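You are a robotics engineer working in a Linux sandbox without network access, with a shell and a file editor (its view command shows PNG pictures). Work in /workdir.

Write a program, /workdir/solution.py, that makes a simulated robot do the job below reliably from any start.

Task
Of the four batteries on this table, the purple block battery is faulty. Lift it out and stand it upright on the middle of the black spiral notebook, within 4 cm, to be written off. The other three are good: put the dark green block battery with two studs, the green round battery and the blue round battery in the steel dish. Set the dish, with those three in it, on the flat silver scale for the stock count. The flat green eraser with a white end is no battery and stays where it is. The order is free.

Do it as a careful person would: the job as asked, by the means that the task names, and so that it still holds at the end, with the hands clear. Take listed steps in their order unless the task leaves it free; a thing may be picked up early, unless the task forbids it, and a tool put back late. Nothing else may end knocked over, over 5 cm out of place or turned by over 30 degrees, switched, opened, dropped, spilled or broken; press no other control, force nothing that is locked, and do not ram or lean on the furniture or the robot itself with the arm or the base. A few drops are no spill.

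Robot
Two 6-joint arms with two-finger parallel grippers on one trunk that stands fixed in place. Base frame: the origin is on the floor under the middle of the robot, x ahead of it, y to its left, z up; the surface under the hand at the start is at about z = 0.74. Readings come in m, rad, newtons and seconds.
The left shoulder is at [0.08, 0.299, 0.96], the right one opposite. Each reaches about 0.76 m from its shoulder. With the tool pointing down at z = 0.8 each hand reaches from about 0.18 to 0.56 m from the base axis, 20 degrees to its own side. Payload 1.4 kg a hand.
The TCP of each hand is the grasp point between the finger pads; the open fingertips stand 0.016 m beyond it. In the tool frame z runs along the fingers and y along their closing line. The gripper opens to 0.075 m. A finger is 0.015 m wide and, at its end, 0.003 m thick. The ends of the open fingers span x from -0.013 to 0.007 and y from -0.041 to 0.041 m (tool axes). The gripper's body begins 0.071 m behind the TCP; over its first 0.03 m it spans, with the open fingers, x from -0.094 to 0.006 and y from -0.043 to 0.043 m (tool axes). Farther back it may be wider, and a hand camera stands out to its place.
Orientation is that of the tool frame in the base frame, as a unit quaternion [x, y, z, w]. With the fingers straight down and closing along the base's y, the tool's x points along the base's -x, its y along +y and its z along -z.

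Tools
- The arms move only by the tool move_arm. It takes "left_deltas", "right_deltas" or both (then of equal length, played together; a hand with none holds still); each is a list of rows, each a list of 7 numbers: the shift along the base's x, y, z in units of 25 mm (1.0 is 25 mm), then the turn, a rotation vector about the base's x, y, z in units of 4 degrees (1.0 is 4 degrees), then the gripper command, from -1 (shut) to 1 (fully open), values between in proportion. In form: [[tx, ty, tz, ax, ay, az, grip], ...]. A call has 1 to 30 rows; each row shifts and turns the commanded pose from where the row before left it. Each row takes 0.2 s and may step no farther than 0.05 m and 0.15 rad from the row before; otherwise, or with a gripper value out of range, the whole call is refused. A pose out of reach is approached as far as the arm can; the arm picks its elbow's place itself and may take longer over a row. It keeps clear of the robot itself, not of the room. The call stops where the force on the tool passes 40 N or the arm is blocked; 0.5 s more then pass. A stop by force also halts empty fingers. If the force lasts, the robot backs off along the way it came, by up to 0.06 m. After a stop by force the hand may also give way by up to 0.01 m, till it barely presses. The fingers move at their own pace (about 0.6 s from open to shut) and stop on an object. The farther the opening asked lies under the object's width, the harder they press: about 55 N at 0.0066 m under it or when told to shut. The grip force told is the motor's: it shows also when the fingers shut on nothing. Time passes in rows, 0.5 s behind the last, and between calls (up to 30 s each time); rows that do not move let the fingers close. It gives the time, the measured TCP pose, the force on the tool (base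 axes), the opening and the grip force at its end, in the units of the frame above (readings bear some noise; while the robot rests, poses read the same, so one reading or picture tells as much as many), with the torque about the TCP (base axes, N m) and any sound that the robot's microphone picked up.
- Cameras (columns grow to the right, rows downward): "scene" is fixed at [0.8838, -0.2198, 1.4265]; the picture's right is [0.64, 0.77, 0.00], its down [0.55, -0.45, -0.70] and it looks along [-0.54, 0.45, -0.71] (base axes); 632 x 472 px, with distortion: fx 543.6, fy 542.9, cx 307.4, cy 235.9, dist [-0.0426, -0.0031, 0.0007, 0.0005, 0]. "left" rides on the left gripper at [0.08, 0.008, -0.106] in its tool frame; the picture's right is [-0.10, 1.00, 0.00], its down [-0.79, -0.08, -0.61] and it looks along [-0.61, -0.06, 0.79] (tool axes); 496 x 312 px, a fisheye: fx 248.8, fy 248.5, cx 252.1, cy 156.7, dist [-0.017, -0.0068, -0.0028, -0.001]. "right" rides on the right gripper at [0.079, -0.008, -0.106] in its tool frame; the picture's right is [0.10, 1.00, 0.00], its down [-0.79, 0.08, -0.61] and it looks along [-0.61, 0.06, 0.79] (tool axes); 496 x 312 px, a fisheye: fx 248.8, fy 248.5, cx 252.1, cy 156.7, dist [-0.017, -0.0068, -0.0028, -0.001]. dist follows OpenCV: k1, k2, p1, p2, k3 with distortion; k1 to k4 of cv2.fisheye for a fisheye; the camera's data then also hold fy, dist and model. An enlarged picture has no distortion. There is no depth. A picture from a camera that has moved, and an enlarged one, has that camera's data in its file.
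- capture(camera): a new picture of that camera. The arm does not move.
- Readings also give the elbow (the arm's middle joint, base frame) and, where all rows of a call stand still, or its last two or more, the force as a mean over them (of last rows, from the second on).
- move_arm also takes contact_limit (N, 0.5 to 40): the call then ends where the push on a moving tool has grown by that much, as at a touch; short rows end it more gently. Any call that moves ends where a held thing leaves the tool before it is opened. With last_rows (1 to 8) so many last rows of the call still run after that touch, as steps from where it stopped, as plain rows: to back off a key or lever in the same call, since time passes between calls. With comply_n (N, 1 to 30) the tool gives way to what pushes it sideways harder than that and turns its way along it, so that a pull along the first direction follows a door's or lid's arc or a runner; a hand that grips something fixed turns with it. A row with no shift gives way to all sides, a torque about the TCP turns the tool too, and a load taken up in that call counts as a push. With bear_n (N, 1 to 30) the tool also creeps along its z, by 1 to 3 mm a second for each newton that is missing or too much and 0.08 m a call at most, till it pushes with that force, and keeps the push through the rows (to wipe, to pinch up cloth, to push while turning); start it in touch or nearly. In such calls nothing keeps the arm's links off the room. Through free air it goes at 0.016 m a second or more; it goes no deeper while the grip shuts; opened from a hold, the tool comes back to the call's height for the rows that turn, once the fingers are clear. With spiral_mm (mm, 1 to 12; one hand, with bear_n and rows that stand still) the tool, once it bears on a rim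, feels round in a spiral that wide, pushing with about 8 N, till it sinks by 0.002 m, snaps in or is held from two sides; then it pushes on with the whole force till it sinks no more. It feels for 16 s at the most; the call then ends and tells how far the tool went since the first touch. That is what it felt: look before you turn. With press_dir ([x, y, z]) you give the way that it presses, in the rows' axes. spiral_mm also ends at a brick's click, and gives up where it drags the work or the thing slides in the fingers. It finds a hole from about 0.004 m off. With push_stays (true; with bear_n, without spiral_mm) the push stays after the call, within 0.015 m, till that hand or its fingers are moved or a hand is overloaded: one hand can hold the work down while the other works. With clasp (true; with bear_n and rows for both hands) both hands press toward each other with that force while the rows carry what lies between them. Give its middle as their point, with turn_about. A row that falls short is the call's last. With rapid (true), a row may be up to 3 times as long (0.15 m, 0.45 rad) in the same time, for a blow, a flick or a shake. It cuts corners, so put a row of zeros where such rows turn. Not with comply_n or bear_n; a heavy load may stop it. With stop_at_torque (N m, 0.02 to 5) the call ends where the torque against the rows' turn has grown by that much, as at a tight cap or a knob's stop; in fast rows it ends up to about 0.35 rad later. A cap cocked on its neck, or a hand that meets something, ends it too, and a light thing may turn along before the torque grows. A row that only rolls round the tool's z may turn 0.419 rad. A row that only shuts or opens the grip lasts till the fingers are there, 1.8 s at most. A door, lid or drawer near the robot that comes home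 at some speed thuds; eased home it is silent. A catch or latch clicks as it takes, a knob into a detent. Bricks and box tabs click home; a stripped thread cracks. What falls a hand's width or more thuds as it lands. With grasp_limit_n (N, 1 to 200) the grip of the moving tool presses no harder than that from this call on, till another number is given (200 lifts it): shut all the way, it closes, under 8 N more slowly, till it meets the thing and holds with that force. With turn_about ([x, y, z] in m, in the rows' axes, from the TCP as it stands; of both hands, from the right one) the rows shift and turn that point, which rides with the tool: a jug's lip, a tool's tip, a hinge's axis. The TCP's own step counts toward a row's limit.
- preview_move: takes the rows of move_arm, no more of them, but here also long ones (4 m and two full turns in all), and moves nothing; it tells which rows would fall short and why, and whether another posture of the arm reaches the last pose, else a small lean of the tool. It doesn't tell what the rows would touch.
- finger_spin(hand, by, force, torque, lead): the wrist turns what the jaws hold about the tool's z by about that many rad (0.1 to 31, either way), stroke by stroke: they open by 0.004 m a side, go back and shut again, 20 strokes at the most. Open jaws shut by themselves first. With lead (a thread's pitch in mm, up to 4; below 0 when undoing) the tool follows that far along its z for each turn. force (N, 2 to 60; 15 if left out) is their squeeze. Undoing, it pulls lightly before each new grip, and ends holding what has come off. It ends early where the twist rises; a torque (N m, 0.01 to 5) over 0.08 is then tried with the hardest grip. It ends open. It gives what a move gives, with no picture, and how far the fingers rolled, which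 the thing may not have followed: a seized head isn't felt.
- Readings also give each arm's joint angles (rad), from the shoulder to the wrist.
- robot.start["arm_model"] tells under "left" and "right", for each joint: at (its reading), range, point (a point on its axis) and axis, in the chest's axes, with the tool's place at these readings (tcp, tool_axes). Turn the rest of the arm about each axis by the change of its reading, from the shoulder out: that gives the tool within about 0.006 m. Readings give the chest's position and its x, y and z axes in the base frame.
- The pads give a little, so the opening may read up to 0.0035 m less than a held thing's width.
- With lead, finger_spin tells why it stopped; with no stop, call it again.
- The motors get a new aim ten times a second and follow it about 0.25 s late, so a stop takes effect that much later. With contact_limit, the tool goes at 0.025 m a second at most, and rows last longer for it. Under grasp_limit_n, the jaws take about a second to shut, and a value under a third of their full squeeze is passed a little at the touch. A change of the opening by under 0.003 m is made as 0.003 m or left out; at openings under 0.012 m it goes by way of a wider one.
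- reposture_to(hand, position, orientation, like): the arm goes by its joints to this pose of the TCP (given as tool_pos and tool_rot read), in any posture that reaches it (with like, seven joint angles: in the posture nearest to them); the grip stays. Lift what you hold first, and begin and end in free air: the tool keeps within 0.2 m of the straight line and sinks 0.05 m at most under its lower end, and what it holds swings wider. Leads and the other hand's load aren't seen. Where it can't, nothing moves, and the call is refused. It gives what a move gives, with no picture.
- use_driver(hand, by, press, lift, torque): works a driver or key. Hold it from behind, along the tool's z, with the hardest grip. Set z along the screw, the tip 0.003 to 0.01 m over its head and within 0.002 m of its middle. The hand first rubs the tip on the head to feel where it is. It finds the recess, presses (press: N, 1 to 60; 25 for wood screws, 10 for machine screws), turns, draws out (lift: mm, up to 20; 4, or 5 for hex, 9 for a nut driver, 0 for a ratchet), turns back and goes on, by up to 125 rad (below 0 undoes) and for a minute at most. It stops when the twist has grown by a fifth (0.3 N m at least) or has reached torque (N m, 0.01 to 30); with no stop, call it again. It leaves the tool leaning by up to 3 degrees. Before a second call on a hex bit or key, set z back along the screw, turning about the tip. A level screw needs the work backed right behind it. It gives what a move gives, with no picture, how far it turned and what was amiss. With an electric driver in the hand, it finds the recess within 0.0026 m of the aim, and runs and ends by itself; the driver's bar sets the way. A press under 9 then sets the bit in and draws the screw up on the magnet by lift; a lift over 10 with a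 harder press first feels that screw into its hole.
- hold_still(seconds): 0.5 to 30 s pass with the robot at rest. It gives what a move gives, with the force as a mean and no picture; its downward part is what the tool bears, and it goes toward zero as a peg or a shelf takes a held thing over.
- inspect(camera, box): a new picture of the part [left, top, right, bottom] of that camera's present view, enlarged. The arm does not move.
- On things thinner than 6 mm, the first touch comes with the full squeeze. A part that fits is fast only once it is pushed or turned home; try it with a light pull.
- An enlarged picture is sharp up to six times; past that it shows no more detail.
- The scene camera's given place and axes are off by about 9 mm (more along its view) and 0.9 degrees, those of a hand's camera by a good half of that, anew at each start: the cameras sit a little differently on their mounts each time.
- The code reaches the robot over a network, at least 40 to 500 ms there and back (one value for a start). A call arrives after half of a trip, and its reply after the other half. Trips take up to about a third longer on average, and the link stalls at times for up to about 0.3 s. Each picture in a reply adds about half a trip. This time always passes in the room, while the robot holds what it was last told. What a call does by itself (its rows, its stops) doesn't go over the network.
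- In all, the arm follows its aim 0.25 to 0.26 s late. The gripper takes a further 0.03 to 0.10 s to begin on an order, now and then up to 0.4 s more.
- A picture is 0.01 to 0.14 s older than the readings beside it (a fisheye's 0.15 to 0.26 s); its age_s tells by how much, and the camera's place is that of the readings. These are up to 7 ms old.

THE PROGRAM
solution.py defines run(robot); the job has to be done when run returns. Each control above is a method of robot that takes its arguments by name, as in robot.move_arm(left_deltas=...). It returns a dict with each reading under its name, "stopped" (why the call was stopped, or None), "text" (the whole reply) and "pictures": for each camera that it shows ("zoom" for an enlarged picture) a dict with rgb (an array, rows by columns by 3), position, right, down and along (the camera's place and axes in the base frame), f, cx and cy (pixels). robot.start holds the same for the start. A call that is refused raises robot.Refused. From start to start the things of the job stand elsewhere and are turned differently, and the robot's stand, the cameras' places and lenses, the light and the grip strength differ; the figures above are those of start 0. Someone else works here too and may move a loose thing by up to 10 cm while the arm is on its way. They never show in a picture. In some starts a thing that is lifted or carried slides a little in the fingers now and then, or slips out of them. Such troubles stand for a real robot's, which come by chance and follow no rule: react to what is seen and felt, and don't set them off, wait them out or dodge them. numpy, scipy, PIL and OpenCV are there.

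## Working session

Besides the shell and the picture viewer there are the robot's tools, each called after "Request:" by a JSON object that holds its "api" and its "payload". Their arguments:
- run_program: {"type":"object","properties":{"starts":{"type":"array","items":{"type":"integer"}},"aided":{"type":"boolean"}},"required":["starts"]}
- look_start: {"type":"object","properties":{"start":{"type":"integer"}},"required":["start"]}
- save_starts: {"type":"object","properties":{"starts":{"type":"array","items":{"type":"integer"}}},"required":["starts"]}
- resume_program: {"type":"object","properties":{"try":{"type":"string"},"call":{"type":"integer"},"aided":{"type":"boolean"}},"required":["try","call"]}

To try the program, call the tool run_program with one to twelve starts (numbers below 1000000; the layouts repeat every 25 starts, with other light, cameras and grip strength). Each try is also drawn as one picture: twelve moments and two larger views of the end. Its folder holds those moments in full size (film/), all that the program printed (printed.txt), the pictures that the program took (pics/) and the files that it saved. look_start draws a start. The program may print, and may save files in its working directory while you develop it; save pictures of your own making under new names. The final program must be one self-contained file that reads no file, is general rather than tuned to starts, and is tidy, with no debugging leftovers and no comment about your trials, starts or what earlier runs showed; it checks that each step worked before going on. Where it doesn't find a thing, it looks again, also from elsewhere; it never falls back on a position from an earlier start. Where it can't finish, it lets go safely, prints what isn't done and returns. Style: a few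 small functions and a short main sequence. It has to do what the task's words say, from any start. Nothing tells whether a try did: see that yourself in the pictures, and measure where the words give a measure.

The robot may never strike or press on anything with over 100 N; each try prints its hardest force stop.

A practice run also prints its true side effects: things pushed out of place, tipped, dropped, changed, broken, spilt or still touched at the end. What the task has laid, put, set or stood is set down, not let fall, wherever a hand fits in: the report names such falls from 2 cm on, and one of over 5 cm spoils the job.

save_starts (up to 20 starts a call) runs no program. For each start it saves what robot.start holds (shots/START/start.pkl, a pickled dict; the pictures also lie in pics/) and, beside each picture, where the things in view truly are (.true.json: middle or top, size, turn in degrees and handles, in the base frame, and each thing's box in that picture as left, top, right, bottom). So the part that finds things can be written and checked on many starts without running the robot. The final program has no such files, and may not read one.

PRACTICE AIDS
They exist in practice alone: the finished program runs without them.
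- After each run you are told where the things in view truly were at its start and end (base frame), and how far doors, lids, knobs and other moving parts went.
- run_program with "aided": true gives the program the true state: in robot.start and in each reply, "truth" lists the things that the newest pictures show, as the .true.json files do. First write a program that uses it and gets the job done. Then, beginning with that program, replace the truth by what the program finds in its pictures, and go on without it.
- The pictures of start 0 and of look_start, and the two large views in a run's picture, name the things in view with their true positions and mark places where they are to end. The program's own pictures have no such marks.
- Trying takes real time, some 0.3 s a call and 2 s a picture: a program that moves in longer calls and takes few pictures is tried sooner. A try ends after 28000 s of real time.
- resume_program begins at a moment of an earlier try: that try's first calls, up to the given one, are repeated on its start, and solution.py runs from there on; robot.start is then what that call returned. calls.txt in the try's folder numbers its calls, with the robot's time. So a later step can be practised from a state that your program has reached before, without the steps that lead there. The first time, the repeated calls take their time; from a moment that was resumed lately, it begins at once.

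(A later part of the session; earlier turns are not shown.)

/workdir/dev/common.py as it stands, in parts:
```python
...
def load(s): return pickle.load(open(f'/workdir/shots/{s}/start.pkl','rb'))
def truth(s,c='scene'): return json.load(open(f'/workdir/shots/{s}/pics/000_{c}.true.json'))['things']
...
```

```bash
cd /workdir; ls; ls src dev runs; cat src/a_things.py; cat src/b_seeing.py
```

```text
dev
pics
runs
shots
solution.py
src
start0
dev:
beam.py
build.sh
camerr.py
colours.py
common.py
exphead.py
meas.py
meas2.py
sheet.py
sheet0.png
sheet1.png
sheet2.png
sheet2.py
sheeth.png
sol.py
t_big.py
v.png

runs:
003_start0
004_start8

src:
a_things.py
b_seeing.py
"""Stands the faulty battery on the notebook, puts the good ones in the dish and the dish on the scale.

The scene camera makes a map of the table. Before every grip and every set-down the hand's own camera
corrects that map; heights are found by touch. After every step the table is surveyed again, and
whatever is not as it should be is done anew.
"""
from dataclasses import dataclass, replace
from itertools import product

import cv2
import numpy as np
from numpy.linalg import norm
from scipy.ndimage import map_coordinates
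from scipy.spatial.transform import Rotation

# ---------------------------------------------------------------- the things

PURPLE, GREEN_BLOCK = "purple block battery", "green block battery"
GREEN_CELL, BLUE_CELL, ERASER = "green round battery", "blue round battery", "eraser"
NOTEBOOK, DISH, SCALE = "notebook", "dish", "scale"
BLOCKS, CELLS, GOOD = (PURPLE, GREEN_BLOCK), (BLUE_CELL, GREEN_CELL), (BLUE_CELL, GREEN_CELL, GREEN_BLOCK)
GOAL = {PURPLE: NOTEBOOK, BLUE_CELL: DISH, GREEN_CELL: DISH, GREEN_BLOCK: DISH, DISH: SCALE}
COLOUR = {PURPLE: "purple", BLUE_CELL: "blue", GREEN_CELL: "green", GREEN_BLOCK: "green", ERASER: "green"}

# Half sizes of the part that is looked for, and what studs, caps or a white end add to it.
HALF = {**dict.fromkeys(BLOCKS, (0.0128, 0.0084, 0.0225)), **dict.fromkeys(CELLS, (0.019, 0.0071, 0.0071)),
        ERASER: (0.0192, 0.011, 0.006), NOTEBOOK: (0.076, 0.105, 0.0065), SCALE: (0.11, 0.085, 0.009),
        DISH: (0.0745, 0.0745, 0.0195)}
EXTRA = {**dict.fromkeys(BLOCKS, (0, 0, 0.003)), **dict.fromkeys(CELLS, (0.012, 0, 0)),
         ERASER: (0.023, 0, 0), NOTEBOOK: (0.004, 0, 0), SCALE: (0, 0, 0), DISH: (0, 0, 0.003)}
DISH_FLOOR_RADIUS, DISH_SLOPE, DISH_BOTTOM = 0.063, 0.19, 0.002
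PAN_SHIFT = 0.018  # the scale's pan lies this far from its middle, away from the display
TABLE = 0.74
UP = np.array([0.0, 0.0, 1.0])


class Setback(Exception):
    """A step did not go as planned and has to be taken up again."""


def turn(axis, angle):
    """The rotation matrix, or matrices, about an axis."""
    return Rotation.from_rotvec(np.multiply.outer(angle, axis)).as_matrix()


def ring(count):
    """Unit vectors all round in the level plane."""
    return turn(UP, np.arange(count) * 2 * np.pi / count)[:, :, 0]


@dataclass
class Thing:
    name: str
    pos: np.ndarray
    rot: np.ndarray
    match: float = 1.0

    @property
    def bulk(self):
        return np.add(HALF[self.name], EXTRA[self.name])

    @property
    def top(self):
        return self.pos[2] + abs(self.rot[2]) @ self.bulk

    @property
    def bottom(self):
        return self.pos[2] - abs(self.rot[2]) @ HALF[self.name]

    @property
    def surface(self):
        """The height at which something rests on, or in, this thing."""
        return self.bottom + DISH_BOTTOM if self.name == DISH else self.top

    @property
    def middle(self):
        """The place on that surface where a load belongs."""
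        shift = PAN_SHIFT * self.rot[:, 0] if self.name == SCALE else 0
        return np.append((self.pos + shift)[:2], self.surface)

    def covers(self, point):
        local = ((point - self.pos) @ self.rot)[:2]
        return norm(local) < HALF[DISH][0] if self.name == DISH else all(abs(local) < HALF[self.name][:2])

    def distance(self, points):
        """How far points are from the thing or from the room under it; below 0 inside."""
        points = np.maximum(points, [-np.inf, -np.inf, self.pos[2]])
        local = (points - self.pos) @ self.rot
        if self.name != DISH:
            return box_distance(abs(local) - self.bulk)
        radius = norm(local[..., :2], axis=-1)
        inner = DISH_FLOOR_RADIUS + DISH_SLOPE * np.minimum(local[..., 2], HALF[DISH][2]) + 0.002
        sideways = np.maximum(inner - radius, radius - self.bulk[0])
        return box_distance(np.stack([sideways, local[..., 2] - self.bulk[2]], -1))


def box_distance(excess):
    return norm(np.maximum(excess, 0), axis=-1) + np.minimum(excess.max(-1), 0)


def corners(name, half):
    """The corners of a box, or the two end circles of a round battery, in the thing's own axes."""
    if name in CELLS:
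        return np.vstack([ring(20)[:, [2, 0, 1]] + [end, 0, 0] for end in (-1, 1)]) * half
    return np.array(list(product((-1, 1), repeat=3))) * half


def resting_turns(name):
    """The ways a thing can rest on a level surface."""
    lying = [turn([1, 0, 0], np.pi / 2), turn([0, 1, 0], np.pi / 2)] if name in BLOCKS else []
    return [np.eye(3)] + lying


def apart(a, b):
    return norm((a - b)[:2])


# ---------------------------------------------------------------- seeing

WOOD = np.array([220.0, 184.0, 126.0])  # pictures are balanced so that the table has this colour
WORK_MIDDLE, WORK_REACH = np.array([0.48, 0.04, TABLE]), np.array([0.32, 0.66])
FINGERTIP, TIP_SPACING = np.array([0.005, 0.0, 0.015]), 0.078


class View:
    """One picture with its camera's geometry and its balanced colours."""

    def __init__(self, picture, gains=1.0, shift=0.0):
        self.picture = picture
        self.origin = np.add(picture["position"], shift)
        self.axes = np.array([picture["right"], picture["down"], picture["along"]])
        self.focal = np.array([picture["f"], picture.get("fy", picture["f"])])
        self.centre = np.array([picture["cx"], picture["cy"]])
        self.size = np.array(picture["rgb"].shape[1::-1])
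        self.fisheye = picture.get("model") == "fisheye"
        self.dist = np.array(picture.get("dist", [0.0] * 5), float)
        rgb = cv2.GaussianBlur(picture["rgb"].astype(np.float32), (0, 0), 0.8) * gains
        red, green, blue = np.log(rgb + 6).transpose(2, 0, 1)
        self.red, self.blue, self.light = red - green, blue - green, green - np.log(WOOD[1] + 6)

    def project(self, points):
        local = (points - self.origin) @ self.axes.T
        flat = local[..., :2] / np.maximum(local[..., 2:], 1e-3)
        r2, k = (flat ** 2).sum(-1, keepdims=True) + 1e-12, self.dist
        if self.fisheye:
            angle = np.arctan(np.sqrt(r2))
            flat = flat * angle * np.polyval([*k[::-1], 1], angle ** 2) / np.sqrt(r2)
        else:
            r2, skew = np.minimum(r2, 2), k[[3, 2]]
            flat = flat * (np.polyval([k[4], k[1], k[0], 1], r2) + 2 * (flat @ skew)[..., None]) + r2 * skew
        return flat * self.focal + self.centre

    def ray(self, pixel):
        undistort = cv2.fisheye.undistortPoints if self.fisheye else cv2.undistortPoints
        flat = undistort(((pixel - self.centre) / self.focal).reshape(1, 1, 2), np.eye(3), self.dist)
        return np.append(flat, 1) @ self.axes

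    def at_height(self, ray, z):
        return self.origin + ray * (z - self.origin[2]) / ray[2]

    def pixel_size(self, point):
        return (point - self.origin) @ self.axes[2] / self.focal[0]

    def sample(self, image, points, outside=np.nan):
        pixels = np.moveaxis(self.project(points), -1, 0)[::-1]
        return map_coordinates(image, pixels, order=1, cval=outside)

    def mask(self, colour):
        red, blue = self.red, self.blue
        mask = {"green": (red < -0.08) & (blue < -0.05) & (red + blue < -0.36),
                "blue": (red < -0.05) & (blue > 0.08) & (blue - red > 0.3),
                "purple": (red > 0.12) & (red + blue > 0.25) & (red - blue < 0.5)}[colour]
        return mask.astype(np.uint8)


def white_balance(picture):
    """The gains that give the table in this picture its known colour."""
    view = View(picture)
    grid = np.stack(np.meshgrid(np.linspace(0.25, 0.7, 40), np.linspace(-0.5, 0.5, 60), [TABLE]), -1)
    colours = np.stack([view.sample(picture["rgb"][..., k], grid, 0).ravel() for k in range(3)], 1).astype(float)
    wood = (colours[:, 0] > 1.18 * colours[:, 2]) & (colours[:, 1] > 80)
    return WOOD / np.median(colours[wood], 0) if wood.any() else np.ones(3)


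def mount_error(view, brightest, pos, rot):
    """How far a hand's camera sits from its stated place (tool axes), told by the open fingertips."""
    rays = []
    for side in (-0.5, 0.5):
        left, top = view.project(pos + rot @ (FINGERTIP + [0, side * TIP_SPACING, 0])).astype(int) - 24
        patch = cv2.resize(brightest[top:top + 56, left:left + 48], None, fx=4, fy=4, interpolation=cv2.INTER_CUBIC)
        dark = patch < np.mean(np.percentile(patch, [2, 50]))
        _, labels = cv2.connectedComponents(dark.astype(np.uint8))
        rows, columns = np.nonzero(labels == 1 + np.bincount(labels[-1], minlength=2)[1:].argmax())
        if not len(rows):
            return None
        apex = np.array([columns[rows < rows.min() + 8].mean(), rows.min()])
        rays.append(view.ray((apex + 0.5) / 4 - 0.5 + [left, top]) @ rot)
    ranges, misfit, *_ = np.linalg.lstsq(np.c_[-rays[0], rays[1]], [0, TIP_SPACING, 0], rcond=None)
    error = FINGERTIP - ranges @ rays / 2 - (view.origin - pos) @ rot
    return error if misfit.sum() < 0.0015 ** 2 and norm(error) < 0.02 else None


def edge_distances(mask):
    """Each pixel's distance from the rim of the mask's patches, their lettering filled in."""
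    mask = cv2.morphologyEx(mask, cv2.MORPH_OPEN, np.ones((3, 3)))
    mask = cv2.morphologyEx(mask, cv2.MORPH_CLOSE, cv2.getStructuringElement(cv2.MORPH_ELLIPSE, (9, 9)))
    cv2.drawContours(mask, cv2.findContours(mask, cv2.RETR_EXTERNAL, cv2.CHAIN_APPROX_NONE)[0], -1, 1, -1)
    outside, inside = (cv2.distanceTransform(m, cv2.DIST_L2, 5) for m in (1 - mask, mask))
    return np.clip(np.where(mask, 0.5 - inside, outside - 0.5), -200, 200)


def silhouette(view, points, count=64):
    """Evenly spaced points on the outline that a convex body shows to the camera."""
    pixels = view.project(points)
    order = cv2.convexHull(pixels.astype(np.float32), returnPoints=False).ravel()
    order = np.append(order, order[0])
    run = np.append(0, np.cumsum(norm(np.diff(pixels[order], axis=0), axis=1)))
    return np.stack([np.interp(np.arange(count) * run[-1] / count, run, c) for c in points[order].T], 1)


def fit_small(view, distances, guess, give):
    """Moves a small thing till its outline lies on the colour's edge; give: doubt in height and tilt."""
    shape, scale = corners(guess.name, HALF[guess.name]), view.pixel_size(guess.pos)
    stiffness = 1 / np.array([1, 1, give[0], give[1], give[1], 100]) ** 2
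    state, nudge = np.zeros(6), np.repeat([0.0003, 0.015], 3)
    for soft in np.geomspace(0.005, 0.0006, 14):
        rot = turn(state[3:] * [1, 1, 0], 1.0) @ turn(UP, state[5]) @ guess.rot
        arms = silhouette(view, shape @ rot.T + guess.pos + state[:3]) - guess.pos - state[:3]
        moves = [0 * arms] + [0 * arms + e for e in np.eye(3) * nudge[0]]
        moves += [np.cross(e, arms) for e in np.eye(3) * nudge[3]]
        values = view.sample(distances, guess.pos + state[:3] + arms + moves, 200) * scale
        slopes = np.clip(values[1:] - values[0], -0.001, 0.001) / nudge[:, None]
        weighted = slopes / (1 + (values[0] / soft) ** 2) / (2 * soft) ** 2
        normal = weighted @ slopes.T + np.diag(stiffness + 1 / (25 * nudge) ** 2)
        state -= np.linalg.solve(normal, weighted @ values[0] + stiffness * state)
    match = np.mean(1 / (1 + (values[0] / 0.0012) ** 4))
    return Thing(guess.name, guess.pos + state[:3], turn(UP, state[5]) @ guess.rot, match)


def studs_first(view, block):
    """A lying block with its own z toward the studs, as far as the end that faces the camera tells."""
    toward = (view.origin - block.pos) / norm(view.origin - block.pos) @ block.rot[:, 2]
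    if abs(block.rot[2, 2]) > 0.5 or abs(toward) < 0.25:
        return block
    face = np.array(list(product(np.linspace(-0.009, 0.009, 13), (-0.002, 0, 0.002), [np.sign(toward) * 0.0245])))
    plain = view.sample(view.mask(COLOUR[block.name]).astype(float), block.pos + face @ block.rot.T, 1).mean()
    return block if (plain < 0.75) == (toward > 0) else replace(block, rot=block.rot * [-1, 1, -1])


def outline_match(view, name, poses, band):
    """For poses (place, tilt, turn) of a big thing: the share of its outline that parts grey from wood."""
    normals, half = ring(48), np.array(HALF[name])
    edge = normals * half
    if name != DISH:
        edge = normals / abs(normals).max(1, keepdims=True)
        normals, edge = np.trunc(edge * 1.001), edge * half
    rot = Rotation.from_rotvec(poses[:, 3:] * [1, 1, 0]).as_matrix() @ turn(UP, poses[:, 5])

    def read(image, outward, rise):
        local = edge + outward * normals + rise * half * UP
        return view.sample(image, local @ rot.transpose(0, 2, 1) + poses[:, None, :3])

    grey = np.clip((0.44 - view.red + view.blue) / 0.24, 0, 1)
    inside, outside = read(grey, -band, 1), read(grey, band, 1)
    if name == DISH:
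        step = abs(read(view.light, -band, 1) - read(view.light, band, 1))
        return np.nan_to_num(inside * np.maximum(1 - outside, 0.6 * np.minimum(step / 0.3, 1))).mean(1)
    dark = np.clip((-0.35 - read(view.light, -band - 0.008, 1)) / 0.5, 0, 1)
    shade = 0.4 + 0.6 * (dark if name == NOTEBOOK else 1 - dark)
    return np.nan_to_num(inside * shade * (1 - np.fmin(outside, read(grey, band, -1)))).mean(1)


def fit_big(view, name, around, reach, give):
    """Searches for the notebook, the dish or the scale, ever more finely round the best poses so far."""
    random = np.random.default_rng(0)
    count = int(np.prod(reach) * 2e5) + 4000
    span = np.array([*reach, 1.5 * give[0], 0, 0, 0 if name == DISH else np.pi])
    poses = np.append(around, [0, 0, 0]) + random.uniform(-1, 1, (count, 6)) * span
    poses = poses[view.sample(view.red - view.blue, poses[:, :3] + HALF[name] * UP) < 0.35]
    if not len(poses):
        return Thing(name, around, np.eye(3), 0.0)
    for band in np.geomspace(0.014, 0.0015, 9):
        match = outline_match(view, name, poses, band)
        doubt = ((poses[:, 2:5] - [around[2], 0, 0]) / [give[0], give[1], give[1]]) ** 2
        best = np.argsort(0.003 * doubt.sum(1) - match)[:25]
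        found, quality = poses[best[:8]], match[best[0]]
        spread = np.minimum(band * np.array([0.5, 0.5, 0.8, 8, 8, 6]), [1, 1, give[0], give[1], give[1], span[5]])
        poses = np.repeat(poses[best], 40, 0) + random.normal(size=(40 * len(best), 6)) * spread
    pose = found[norm(found[:, :2] - found[0, :2], axis=1) < 0.005].mean(0)
    return Thing(name, pose[:3], turn(UP, found[0, 5]), quality)


def facing(view, scale, before):
    """The scale with its own x pointing away from the pale green display."""
    if before is not None and abs(before.rot[:, 0] @ scale.rot[:, 0]) > 0.9:
        right_way = before.rot[:, 0] @ scale.rot[:, 0] > 0
    else:
        strip = np.array(list(product(np.linspace(0.075, 0.095, 5), np.linspace(-0.04, 0.04, 17), [HALF[SCALE][2]])))
        front, back = (np.nanmean(view.sample(view.red + view.blue, scale.pos + strip * [end, 1, 1] @ scale.rot.T))
                       for end in (-1, 1))
        right_way = not front > back
    return scale if right_way else replace(scale, rot=scale.rot * [-1, -1, 1])
```

```bash
cd /workdir; cat dev/common.py; cat dev/exphead.py; cat dev/t_big.py; cat dev/build.sh; cat solution.py | head -80
```

```text
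import pickle,json,numpy as np,cv2
from scipy.spatial.transform import Rotation as Rot
from scipy.optimize import least_squares
def load(s): return pickle.load(open(f'/workdir/shots/{s}/start.pkl','rb'))
def truth(s,c='scene'): return json.load(open(f'/workdir/shots/{s}/pics/000_{c}.true.json'))['things']
def camR(p):
    R=np.array([p['right'],p['down'],p['along']],float).T
    u,_,v=np.linalg.svd(R); return u@v
def project(p,P,R=None,pos=None):
    R=camR(p) if R is None else R; pos=np.array(p['position']) if pos is None else pos
    c=(np.asarray(P)-pos)@R
    m=p.get('model')
    if m=='fisheye':
        r=np.hypot(c[...,0],c[...,1]); t=np.arctan2(r,c[...,2]); k=p['dist']
        td=t*(1+k[0]*t**2+k[1]*t**4+k[2]*t**6+k[3]*t**8)
        xy=c[...,:2]*(td/np.maximum(r,1e-9))[...,None]
    else:
        xy=c[...,:2]/c[...,2:]
        if m:
            k1,k2,p1,p2,k3=p['dist']; x,y=xy[...,0],xy[...,1]; r2=x*x+y*y
            g=1+k1*r2+k2*r2**2+k3*r2**3
            xy=np.stack([x*g+2*p1*x*y+p2*(r2+2*x*x),y*g+p1*(r2+2*y*y)+2*p2*x*y],-1)
    return xy*[p['f'],p.get('fy',p['f'])]+[p['cx'],p['cy']]
def model_pts(t):
    n=t['name']; s=np.array(t['size']); a=np.linspace(0,2*np.pi,48,endpoint=False)
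    if n=='aa battery':
        P=np.vstack([np.c_[np.full(48,x),.0072*np.cos(a),.0072*np.sin(a)] for x in(-.025,.0245)])
    elif 'dish' in n:
        P=np.vstack([np.c_[r*np.cos(a),r*np.sin(a),np.full(48,z)] for r,z in((.074,.021),(.062,-.021))])
    else:
        if 'nine' in n: s=np.array([.026,.017,.045])
        g=np.array([[x,y,z] for x in(-1,1) for y in(-1,1) for z in(-1,1)])*s/2
        if 'nine' in n: g[:,2]-=.0015
        if n=='bench scale':
            r=.018; g=np.vstack([np.c_[np.sign(np.cos(a+.01))*(s[0]/2-r)+r*np.cos(a),np.sign(np.sin(a+.01))*(s[1]/2-r)+r*np.sin(a),np.full(48,z)] for z in(-.005,.009)])
        t2=np.linspace(0,1,9)[:,None,None,None]
        P=g if len(g)>8 else (g[:,None]*t2+g[None]*(1-t2)).reshape(-1,3)
    return Rot.from_euler('z',t['yaw'],degrees=True).apply(P)+t['centre']
def fit_boxes(p,things):
    things=[t for t in things if 'size' in t and 'centre' in t and 'box' in t]
    M=[model_pts(t) for t in things]; R0=camR(p); p0=np.array(p['position'])
    def res(x):
        R=Rot.from_rotvec(x[:3]).as_matrix()@R0; out=[]
        for t,P in zip(things,M):
            uv=project(p,P,R,p0+x[3:]); b=np.array(t['box'],float)+[-.5,-.5,-.5,-.5]
            out+=list(np.r_[uv.min(0),uv.max(0)]-b)
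        return np.r_[out,x[:3]/.2,x[3:]/.03]
    x=least_squares(res,np.zeros(6),loss='soft_l1',f_scale=2,x_scale=.01).x
    s=least_squares(res,x,loss='cauchy',f_scale=.7,x_scale=.01)
    return s.x,np.median(abs(s.fun[:-6]))
import time, pickle, numpy as np
from scipy.spatial.transform import Rotation as Rot
DOWN=Rot.from_quat([0,1,0,0])
class X:
    def __init__(s,robot):
        s.robot=robot; s.log=[]; s.r=robot.start; s.grip={'left':1,'right':1}
    def call(s,name,show=None,**k):
        try: r=getattr(s.robot,name)(**k)
        except s.robot.Refused as e:
            print('REFUSED',name,e); return None
        if 'clock' in r: s.r=r
        s.log.append((name,k,r,s.r))
        if show: print(len(s.log),name,{a:b for a,b in k.items() if 'deltas' not in a},r['clock'],r[show+'_tool_pos'],r[show+'_tool_rot'],'F',r[show+'_force'],'gap',r[show+'_finger_gap'],r[show+'_finger_force'],r['stopped'])
        return r
    def pose(s,h): return np.array(s.r[h+'_tool_pos']),Rot.from_quat(s.r[h+'_tool_rot'])
    def rows(s,h,p,R,step=.04,g=None):
        p0,R0=s.pose(h); d=np.array(p)-p0; w=((R or R0)*R0.inv()).as_rotvec()
        n=int(max(np.linalg.norm(d)/step,np.linalg.norm(w)/.14))+1
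        if g is not None: s.grip[h]=g
        return [[*(d/n/.025),*(np.degrees(w/n)/4),s.grip[h]]]*n
    def go(s,h,p,R=None,step=.04,g=None,**k):
        return s.call('move_arm',show=h,**{h+'_deltas':s.rows(h,p,R,step,g)},**k)
    def rel(s,h,d,n=1,g=None,**k):
        if g is not None: s.grip[h]=g
        return s.call('move_arm',show=h,**{h+'_deltas':[[*(np.array(d)/n/.025),0,0,0,s.grip[h]]]*n},**k)
    def zoom(s,cam,P,rad):
        p=s.robot.start['pictures'][cam]
        c=(np.array(P)-p['position'])@np.array([p['right'],p['down'],p['along']]).T
        u=c[:2]/c[2]*p['f']+[p['cx'],p['cy']]; r=rad*p['f']/c[2]; H,W=p['rgb'].shape[:2]
        return s.call('inspect',camera=cam,box=[int(max(0,u[0]-r)),int(max(0,u[1]-r)),int(min(W,u[0]+r)),int(min(H,u[1]+r))])
    def save(s): pickle.dump(s.log,open('log.pkl','wb'))
def Rz(d): return Rot.from_euler('z',d,degrees=True)
def Rx(d): return Rot.from_euler('x',d,degrees=True)
def Ry(d): return Rot.from_euler('y',d,degrees=True)
from common import *
import sol as S, time, sys
np.set_printoptions(precision=1,suppress=True,linewidth=200)
NM={'notebook':S.NOTEBOOK,'bench scale':S.SCALE,'steel parts dish':S.DISH}
for s in range(int(sys.argv[1]),int(sys.argv[2])):
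    p=dict(load(s)['pictures']['scene']); T=truth(s); x,e=fit_boxes(p,T)
    R=Rot.from_rotvec(x[:3]).as_matrix()@camR(p); p['position']=p['position']+x[3:]; p['right'],p['down'],p['along']=R.T
    v=S.View(p,S.white_balance(p)); line=f'{s:2d}'; t0=time.time()
    for t in T:
        if t['name'] in NM:
            n=NM[t['name']]; f=S.fit_big(v,n,S.WORK_MIDDLE+S.UP*S.HALF[n],S.WORK_REACH,(1e-4,1e-3))
            if n==S.SCALE: f=S.facing(v,f,None)
            yaw=np.degrees(np.arctan2(f.rot[1,0],f.rot[0,0]))
            dy=yaw if n==S.SCALE else (yaw-t['yaw']+90)%180-90
            line+=f' | {n[:5]} {f.match:.2f} {(f.pos-t["centre"])[:2]*1000}'+(f' {dy:.0f}' if n!=S.DISH else '')
    print(line,'%.1fs'%(time.time()-t0))
#!/bin/bash
cd /workdir; cat src/[a-z]_*.py > dev/sol.py
if [ "$1" = debug ]; then cat dev/sol.py dev/hook.py > solution.py; elif [ "$1" = final ]; then cp dev/sol.py solution.py; fi
import time, pickle, numpy as np
from scipy.spatial.transform import Rotation as Rot
DOWN=Rot.from_quat([0,1,0,0])
class X:
    def __init__(s,robot):
        s.robot=robot; s.log=[]; s.r=robot.start; s.grip={'left':1,'right':1}
    def call(s,name,show=None,**k):
        try: r=getattr(s.robot,name)(**k)
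        except s.robot.Refused as e:
            print('REFUSED',name,e); return None
        if 'clock' in r: s.r=r
        s.log.append((name,k,r,s.r))
        if show: print(len(s.log),name,{a:b for a,b in k.items() if 'deltas' not in a},r['clock'],r[show+'_tool_pos'],r[show+'_tool_rot'],'F',r[show+'_force'],'gap',r[show+'_finger_gap'],r[show+'_finger_force'],r['stopped'])
        return r
    def pose(s,h): return np.array(s.r[h+'_tool_pos']),Rot.from_quat(s.r[h+'_tool_rot'])
    def rows(s,h,p,R,step=.04,g=None):
        p0,R0=s.pose(h); d=np.array(p)-p0; w=((R or R0)*R0.inv()).as_rotvec()
        n=int(max(np.linalg.norm(d)/step,np.linalg.norm(w)/.14))+1
        if g is not None: s.grip[h]=g
        return [[*(d/n/.025),*(np.degrees(w/n)/4),s.grip[h]]]*n
    def go(s,h,p,R=None,step=.04,g=None,**k):
        return s.call('move_arm',show=h,**{h+'_deltas':s.rows(h,p,R,step,g)},**k)
    def rel(s,h,d,n=1,g=None,**k):
        if g is not None: s.grip[h]=g
        return s.call('move_arm',show=h,**{h+'_deltas':[[*(np.array(d)/n/.025),0,0,0,s.grip[h]]]*n},**k)
    def zoom(s,cam,P,rad):
        p=s.robot.start['pictures'][cam]
        c=(np.array(P)-p['position'])@np.array([p['right'],p['down'],p['along']]).T
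        u=c[:2]/c[2]*p['f']+[p['cx'],p['cy']]; r=rad*p['f']/c[2]; H,W=p['rgb'].shape[:2]
        return s.call('inspect',camera=cam,box=[int(max(0,u[0]-r)),int(max(0,u[1]-r)),int(min(W,u[0]+r)),int(min(H,u[1]+r))])
    def save(s): pickle.dump(s.log,open('log.pkl','wb'))
def Rz(d): return Rot.from_euler('z',d,degrees=True)
def Rx(d): return Rot.from_euler('x',d,degrees=True)
def Ry(d): return Rot.from_euler('y',d,degrees=True)
def run(robot):
    x=X(robot)
    cam=np.array(robot.start['pictures']['scene']['position'])
    P=np.array([.40,.33,.87]); v=cam-P-[0,0,.05]; az=np.degrees(np.arctan2(v[1],v[0])); el=np.degrees(np.arcsin(v[2]/np.linalg.norm(v)))
    print(az,el)
    x.go('right',[.3,-.3,.95],DOWN)
    # side view: tool y toward the camera
    x.go('left',P,Rz(az-90)*Rx(el)*DOWN); x.zoom('scene',P+[0,0,.08],.16); x.zoom('scene',P+[0,0,.02],.08)
    x.rel('left',[0,0,0],g=-1); x.zoom('scene',P+[0,0,.02],.08)
    x.go('left',P,Rz(az-180)*Ry(el)*DOWN); x.zoom('scene',P+[0,0,.08],.16); x.zoom('scene',P+[0,0,.02],.08)
    x.rel('left',[0,0,0],g=1); x.zoom('scene',P+[0,0,.08],.16); x.zoom('scene',P+[0,0,.02],.08)
    x.go('left',[.3,.4,.95],DOWN)
    # touch
    x.go('right',[.33,-.3,.79],DOWN,g=-.2)
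    x.call('capture',camera='right')
    r=x.rel('right',[0,0,-.05],n=10,contact_limit=4); print(r['text'].split('left_tool_pos')[0], r['stopped'])
    x.rel('right',[0,0,0])
    for i in range(5): x.rel('right',[0,0,-.002])
    for i in range(7): x.rel('right',[0,0,.002])
    x.go('right',[.33,-.3,.79],DOWN)
    for lim in (2,3,6,10):
        x.rel('right',[0,0,-.05],n=10,contact_limit=lim)
        x.rel('right',[0,0,.03],n=2)
    x.go('right',[.33,-.3,.85],DOWN)
    for yaw in (0,45,90):
      for y in (-.3,-.15):
        for xx in (.26,.23,.2,.17):
            p0,R0=x.pose('right'); w=(Rz(yaw)*DOWN*R0.inv()).as_rotvec()
            r=x.call('preview_move',right_deltas=[[0,(y-p0[1])/.025,0,*(np.degrees(w)/4),1],[(xx-p0[0])/.025,0,0,0,0,0,1],[0,0,(.76-p0[2])/.025,0,0,0,1]])
            print(yaw,y,xx,r['text'])
    # out of reach and back
    x.go('right',[.65,-.3,.85],DOWN); print(x.r['text'][-400:])
    x.rel('right',[-.05,0,0],n=2)
    x.rel('right',[-.05,0,0],n=2)
    x.save()
```

View /workdir/start0/pics/000_scene.png

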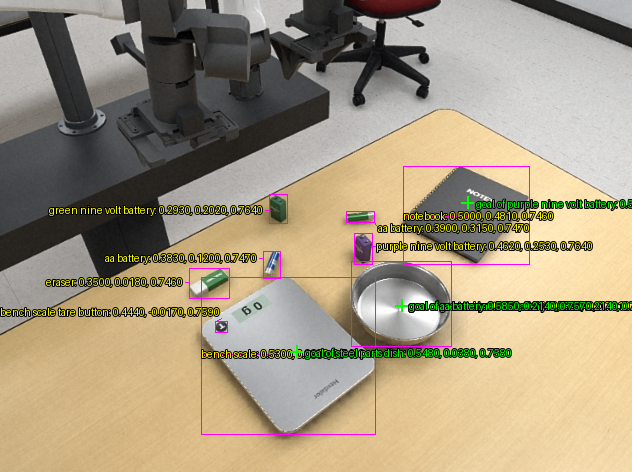

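View /workdir/start0/pics/000_right.png

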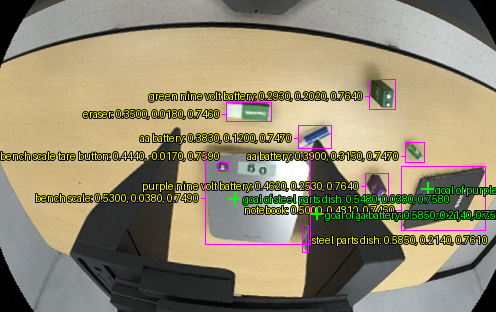

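```bash
cd /workdir; ls runs/003_start0 runs/003_start0/pics; cat shots/0/pics/000_scene.true.json | head -c 2500; python3 -c "
import pickle
s=pickle.load(open('shots/0/start.pkl','rb'))
print(s.keys()); print(s['arm_model']); print({k:(v if k!='rgb' else v.shape) for k,v in s['pictures']['right'].items()})"
```

```text
runs/003_start0:
calls.txt
film
film.png
log.pkl
pics
printed.txt
solution.py

runs/003_start0/pics:
000_left.json
000_left.png
000_right.json
000_right.png
000_scene.json
000_scene.png
011_zoom.json
011_zoom.png
012_zoom.json
012_zoom.png
013_zoom.json
013_zoom.png
015_zoom.json
015_zoom.png
019_left.json
019_left.png
022_zoom.json
022_zoom.png
{"time_s": 0.0, "things": [{"name": "purple nine volt battery", "centre": [0.462, 0.253, 0.764], "size": [0.026, 0.017, 0.048], "yaw": -7.0, "tilt": 0, "foot_top_z": [0.74, 0.788], "box": [354, 233, 372, 264]}, {"name": "notebook", "centre": [0.5, 0.481, 0.746], "size": [0.155, 0.21, 0.013], "yaw": 11.0, "tilt": 0, "foot_top_z": [0.74, 0.753], "box": [403, 166, 529, 264]}, {"name": "green nine volt battery", "centre": [0.293, 0.202, 0.764], "size": [0.026, 0.017, 0.048], "yaw": 11.0, "tilt": 0, "foot_top_z": [0.74, 0.788], "box": [269, 194, 287, 223]}, {"name": "steel parts dish", "centre": [0.585, 0.214, 0.761], "size": [0.15, 0.146, 0.042], "yaw": 91.0, "tilt": 0, "foot_top_z": [0.74, 0.782], "box": [351, 261, 451, 346]}, {"name": "aa battery", "centre": [0.39, 0.315, 0.747], "size": [0.05, 0.014, 0.015], "yaw": -119.0, "tilt": 0, "foot_top_z": [0.74, 0.754], "box": [346, 211, 374, 222]}, {"name": "aa battery", "centre": [0.383, 0.12, 0.747], "size": [0.05, 0.014, 0.015], "yaw": 127.0, "tilt": 0, "foot_top_z": [0.74, 0.754], "box": [263, 251, 280, 278]}, {"name": "bench scale pan", "top": [0.548, 0.038, 0.758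], "size": [0.146, 0.14], "yaw": -90.0}, {"name": "eraser", "centre": [0.35, 0.018, 0.746], "size": [0.062, 0.022, 0.012], "yaw": -90.0, "tilt": 0, "foot_top_z": [0.74, 0.752], "box": [189, 268, 229, 298]}, {"name": "bench scale tare button", "centre": [0.444, -0.017, 0.759], "handles": [[0.444, -0.017, 0.761]], "moves": "slides", "axis": [0.0, 0.0, -1.0], "now": -0.0, "shut_open": [0.0, 0.002], "box": [215, 321, 227, 332]}, {"name": "bench scale", "centre": [0.53, 0.038, 0.749], "size": [0.17, 0.22, 0.018], "yaw": -90.0, "tilt": 0, "foot_top_z": [0.74, 0.758], "box": [201, 277, 375, 434]}]}dict_keys(['stopped', 'text', 'clock', 'left_tool_pos', 'left_tool_rot', 'left_force', 'left_wrist_torque', 'left_finger_gap', 'left_finger_force', 'left_joint angles', 'left_elbow', 'right_tool_pos', 'right_tool_rot', 'right_force', 'right_wrist_torque', 'right_finger_gap', 'right_finger_force', 'right_joint angles', 'right_elbow', 'chest position', 'chest axes', 'pictures', 'arm_model'])
{'left': {'at': [0.04625, -0.07453, 0.0, 1.78006, 1.43885, 1.57708, 0.03787], 'range': [[-2.58309, 3.01942], [-1.53589, 2.05949], [0.0, 0.0], [0.03491, 3.05433], [-1.53589, 1.53589], [0.03491, 3.10669], [-2.05949, 2.05949]], 'point': [[0.06, 0.3, -0.0409], [0.08, 0.299, 0.0], [0.08, 0.299, 0.0], [0.0603, 0.3, 0.2633], [0.3109, 0.2884, 0.2898], [0.3502, 0.2866, 0.2157], [0.3106, 0.2886, 0.1805]], 'axis': [[0.0, 0.0, -1.0], [0.0463, 0.9989, 0.0], [0.0, 0.0, 0.0], [0.0463, 0.9989, 0.0], [0.0463, 0.9989, 0.0], [0.9989, -0.0463, -0.0029], [0.0026, -0.0064, 1.0]], 'slides': [False, False, False, False, False, False, False], 'tcp': [0.2663, 0.2898, 0.0496], 'tool_axes': [[-1.0, 0.0085, 0.0026], [0.0085, 0.9999, 0.0064], [-0.0026, 0.0064, -1.0]]}, 'right': {'at': [0.93288, 0.62884, 0.0, 1.01805, 1.48458, 1.57551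, 0.92817], 'range': [[-2.58309, 3.01942], [-1.53589, 2.05949], [0.0, 0.0], [0.03491, 3.05433], [-1.53589, 1.53589], [0.03491, 3.10669], [-2.05949, 2.05949]], 'point': [[0.06, -0.3, -0.0409], [0.0719, -0.2839, 0.0], [0.0719, -0.2839, 0.0], [0.1644, -0.1592, 0.2135], [0.3126, 0.0407, 0.2547], [0.3366, 0.073, 0.1811], [0.3134, 0.0415, 0.1454]], 'axis': [[0.0, 0.0, 1.0], [-0.8033, 0.5956, 0.0], [0.0, 0.0, 0.0], [-0.8033, 0.5956, 0.0], [-0.8033, 0.5956, 0.0], [-0.5955, -0.8033, -0.01], [0.0097, 0.0053, -0.9999]], 'slides': [False, False, False, False, False, False, False], 'tcp': [0.2707, 0.042, 0.014], 'tool_axes': [[-0.9999, -0.0047, -0.0098], [-0.0047, 1.0, 0.0052], [0.0097, 0.0053, -0.9999]]}}
{'position': array([0.1908, 0.0332, 1.0789]), 'right': array([-0.1035,  0.9946,  0.0039]), 'down': array([0.7805, 0.0788, 0.6202]), 'along': array([ 0.6166,  0.0672, -0.7844]), 'f': 248.8, 'cx': 252.1, 'cy': 156.7, 'fy': 248.5, 'dist': array([-0.017 , -0.0068, -0.0028, -0.001 ]), 'model': 'fisheye', 'age_s': 0.203, 'rgb': (312, 496, 3)}
```

```bash
cd /workdir/dev; cat > park.py <<'E'
from common import *
def skel(side,az,r,z):
    sh=np.array([.06,.3*side,.96]); u=np.array([np.cos(az*side),np.sin(az*side),0])
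    tcp=sh+u*r; tcp[2]=z; W=tcp+u*.044+[0,0,.1663]; F=W+[0,0,.074]; S=sh+.02*u
    d=np.linalg.norm(F-S); L1,L2=.264,.2523; a=np.arccos((d*d+L1*L1-L2*L2)/(2*d*L1)); el=np.arcsin((F-S)[2]/d)+a
    E=S+L1*(np.cos(el)*u+[0,0,np.sin(el)]); t=np.linspace(0,1,8)[:,None]
    return np.vstack([S+t*(E-S),E+t*(F-E),F+t*(tcp-F)])
for s in range(40):
    st=load(s); c=np.array(st['pictures']['scene']['position']); T=[t for t in truth(s) if 'size' in t and 'centre' in t]
    out=[]
    for az,r,z in((80,.25,.94),(60,.25,.94),(100,.25,.94),(120,.25,.94),(80,.2,.92)):
        P=np.vstack([skel(k,np.radians(az),r,z) for k in(1,-1)]); m=9
        for t in T:
            v=np.array(t['centre'])-c; v/=np.linalg.norm(v); m=min(m,np.linalg.norm(np.cross(P-c,v),axis=1).min())
        out.append(round(m,2))
    print(s,c.round(2),len(T),[float(o) for o in out],'start z',st['left_tool_pos'],st['right_tool_pos'])
E
python3 park.py
```

```text
0 [ 0.88 -0.22  1.43] 8 [0.32, 0.31, 0.32, 0.33, 0.32] start z [0.2663, 0.2896, 1.0094] [0.2706, 0.0419, 0.9741]
1 [ 1.18 -0.07  1.38] 8 [0.37, 0.36, 0.37, 0.37, 0.37] start z [0.2508, 0.1101, 1.0264] [0.2984, -0.1496, 0.9732]
2 [ 0.98 -0.17  1.55] 8 [0.34, 0.33, 0.34, 0.35, 0.34] start z [0.2657, 0.058, 1.0005] [0.3633, -0.2223, 0.9733]
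3 [ 0.79 -0.36  1.66] 8 [0.32, 0.27, 0.32, 0.33, 0.32] start z [0.2738, 0.0133, 0.9747] [0.3191, -0.2748, 0.9961]
4 [1.04 0.42 1.42] 8 [0.31, 0.27, 0.32, 0.32, 0.28] start z [0.3006, 0.3985, 0.9702] [0.2829, -0.2743, 0.9731]
5 [1.   0.1  1.53] 8 [0.31, 0.3, 0.31, 0.31, 0.31] start z [0.2848, 0.272, 0.9729] [0.2694, 0.0204, 0.9737]
6 [ 0.63 -0.52  1.47] 8 [0.3, 0.3, 0.31, 0.31, 0.3] start z [0.3335, 0.2106, 0.9734] [0.2652, -0.0658, 0.9733]
7 [1.28 0.55 1.66] 8 [0.32, 0.31, 0.32, 0.33, 0.32] start z [0.3181, 0.2771, 0.973] [0.2668, -0.0603, 1.0143]
8 [0.07 0.96 1.4 ] 8 [0.02, 0.01, 0.12, 0.13, 0.04] start z [0.3118, 0.2433, 1.0184] [0.2717, -0.0022, 0.9744]
9 [0.81 0.22 1.63] 8 [0.31, 0.29, 0.32, 0.32, 0.31] start z [0.2709, 0.0363, 0.9738] [0.3301, -0.323, 0.9731]
10 [1.02 0.2  1.51] 8 [0.31, 0.29, 0.31, 0.32, 0.31] start z [0.2719, 0.0368, 0.9741] [0.3095, -0.2441, 0.9735]
11 [ 0.85 -0.23  1.64] 8 [0.25, 0.24, 0.26, 0.26, 0.25] start z [0.2736, 0.0063, 0.975] [0.2518, -0.3634, 0.9724]
12 [ 0.82 -0.43  1.59] 8 [0.36, 0.35, 0.36, 0.37, 0.36] start z [0.316, 0.1079, 0.974] [0.3083, -0.1236, 1.0062]
13 [0.94 0.35 1.55] 8 [0.26, 0.26, 0.27, 0.27, 0.26] start z [0.2691, 0.2882, 1.0296] [0.2718, -0.0102, 0.9958]
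14 [0.91 0.06 1.61] 8 [0.38, 0.37, 0.38, 0.39, 0.38] start z [0.3047, 0.1328, 1.0131] [0.3012, -0.1406, 0.9733]
15 [0.79 0.2  1.63] 8 [0.32, 0.31, 0.32, 0.33, 0.32] start z [0.3119, 0.1156, 0.9742] [0.3262, -0.223, 0.9736]
16 [ 0.89 -0.42  1.35] 8 [0.26, 0.26, 0.27, 0.27, 0.26] start z [0.2646, 0.0625, 0.9735] [0.3187, -0.2338, 0.9739]
17 [1.03 0.18 1.95] 8 [0.28, 0.27, 0.28, 0.28, 0.28] start z [0.2617, 0.0735, 0.9731] [0.3339, -0.2119, 0.9733]
18 [0.69 0.77 1.41] 8 [0.32, 0.31, 0.32, 0.33, 0.32] start z [0.2525, 0.1003, 1.011] [0.308, -0.127, 0.9734]
19 [1.25 0.14 1.75] 8 [0.31, 0.3, 0.31, 0.31, 0.31] start z [0.316, 0.1046, 0.9744] [0.2975, -0.1485, 1.0172]
20 [ 0.67 -0.38  1.62] 8 [0.36, 0.35, 0.36, 0.37, 0.36] start z [0.3373, 0.203, 0.9735] [0.305, -0.134, 1.0126]
21 [ 0.68 -0.52  1.58] 8 [0.3, 0.25, 0.31, 0.31, 0.3] start z [0.2643, 0.0689, 0.9737] [0.3092, -0.244, 0.9729]
22 [ 0.67 -0.63  1.6 ] 8 [0.3, 0.23, 0.31, 0.31, 0.3] start z [0.2721, -0.0131, 0.975] [0.2935, -0.2626, 0.9732]
23 [ 1.   -0.22  1.51] 8 [0.36, 0.34, 0.36, 0.37, 0.36] start z [0.3202, 0.0918, 0.9748] [0.3075, -0.1258, 0.9738]
24 [1.11 0.16 1.42] 8 [0.34, 0.32, 0.35, 0.35, 0.33] start z [0.3165, 0.1021, 0.9745] [0.2863, -0.1706, 1.0219]
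25 [1.08 0.13 1.42] 8 [0.32, 0.31, 0.32, 0.33, 0.32] start z [0.2603, 0.3311, 1.0292] [0.2706, 0.0363, 0.9736]
26 [ 0.86 -0.4   1.57] 8 [0.39, 0.38, 0.39, 0.4, 0.39] start z [0.2602, 0.0842, 0.9954] [0.3075, -0.1276, 0.9732]
27 [0.84 0.22 1.68] 8 [0.33, 0.33, 0.34, 0.34, 0.33] start z [0.3185, 0.0993, 0.9749] [0.2942, -0.1574, 0.9733]
28 [ 0.86 -0.2   1.65] 8 [0.33, 0.29, 0.33, 0.33, 0.33] start z [0.2699, 0.0456, 0.9741] [0.2678, -0.289, 1.0314]
29 [ 0.72 -0.72  1.43] 8 [0.31, 0.24, 0.32, 0.32, 0.3] start z [0.2998, 0.3976, 0.9702] [0.3237, -0.2252, 1.0157]
30 [1.27 0.02 1.74] 8 [0.3, 0.3, 0.31, 0.31, 0.3] start z [0.3179, 0.3661, 0.9733] [0.2703, 0.0232, 0.9735]
31 [ 1.21 -0.5   1.54] 8 [0.35, 0.34, 0.35, 0.36, 0.35] start z [0.3206, 0.2323, 1.0025] [0.2651, -0.0675, 0.9735]
32 [0.87 0.17 1.67] 8 [0.31, 0.3, 0.32, 0.32, 0.31] start z [0.311, 0.2448, 0.9989] [0.266, -0.0635, 0.9734]
33 [0.98 0.03 1.53] 8 [0.28, 0.28, 0.29, 0.29, 0.28] start z [0.3098, 0.3316, 1.0073] [0.2719, -0.0283, 0.9734]
34 [ 0.89 -0.12  1.64] 8 [0.31, 0.28, 0.32, 0.32, 0.31] start z [0.2726, 0.0198, 0.9744] [0.2652, -0.2901, 1.0038]
35 [ 0.87 -0.06  1.69] 8 [0.31, 0.29, 0.31, 0.32, 0.31] start z [0.2723, 0.0362, 0.9742] [0.3242, -0.2247, 1.0135]
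36 [ 0.87 -0.39  1.58] 8 [0.26, 0.23, 0.26, 0.27, 0.26] start z [0.2712, -0.0258, 0.9758] [0.2669, -0.2894, 1.0256]
37 [ 0.84 -0.61  1.41] 8 [0.36, 0.35, 0.37, 0.37, 0.36] start z [0.3129, 0.1202, 0.9737] [0.2981, -0.1482, 0.9735]
38 [ 1.31 -0.14  1.56] 8 [0.26, 0.26, 0.27, 0.27, 0.26] start z [0.3116, 0.2954, 1.0309] [0.2705, 0.027, 0.9738]
39 [ 0.78 -0.32  1.6 ] 8 [0.37, 0.36, 0.38, 0.38, 0.37] start z [0.2874, 0.1689, 1.0066] [0.3156, -0.1047, 0.9739]
```

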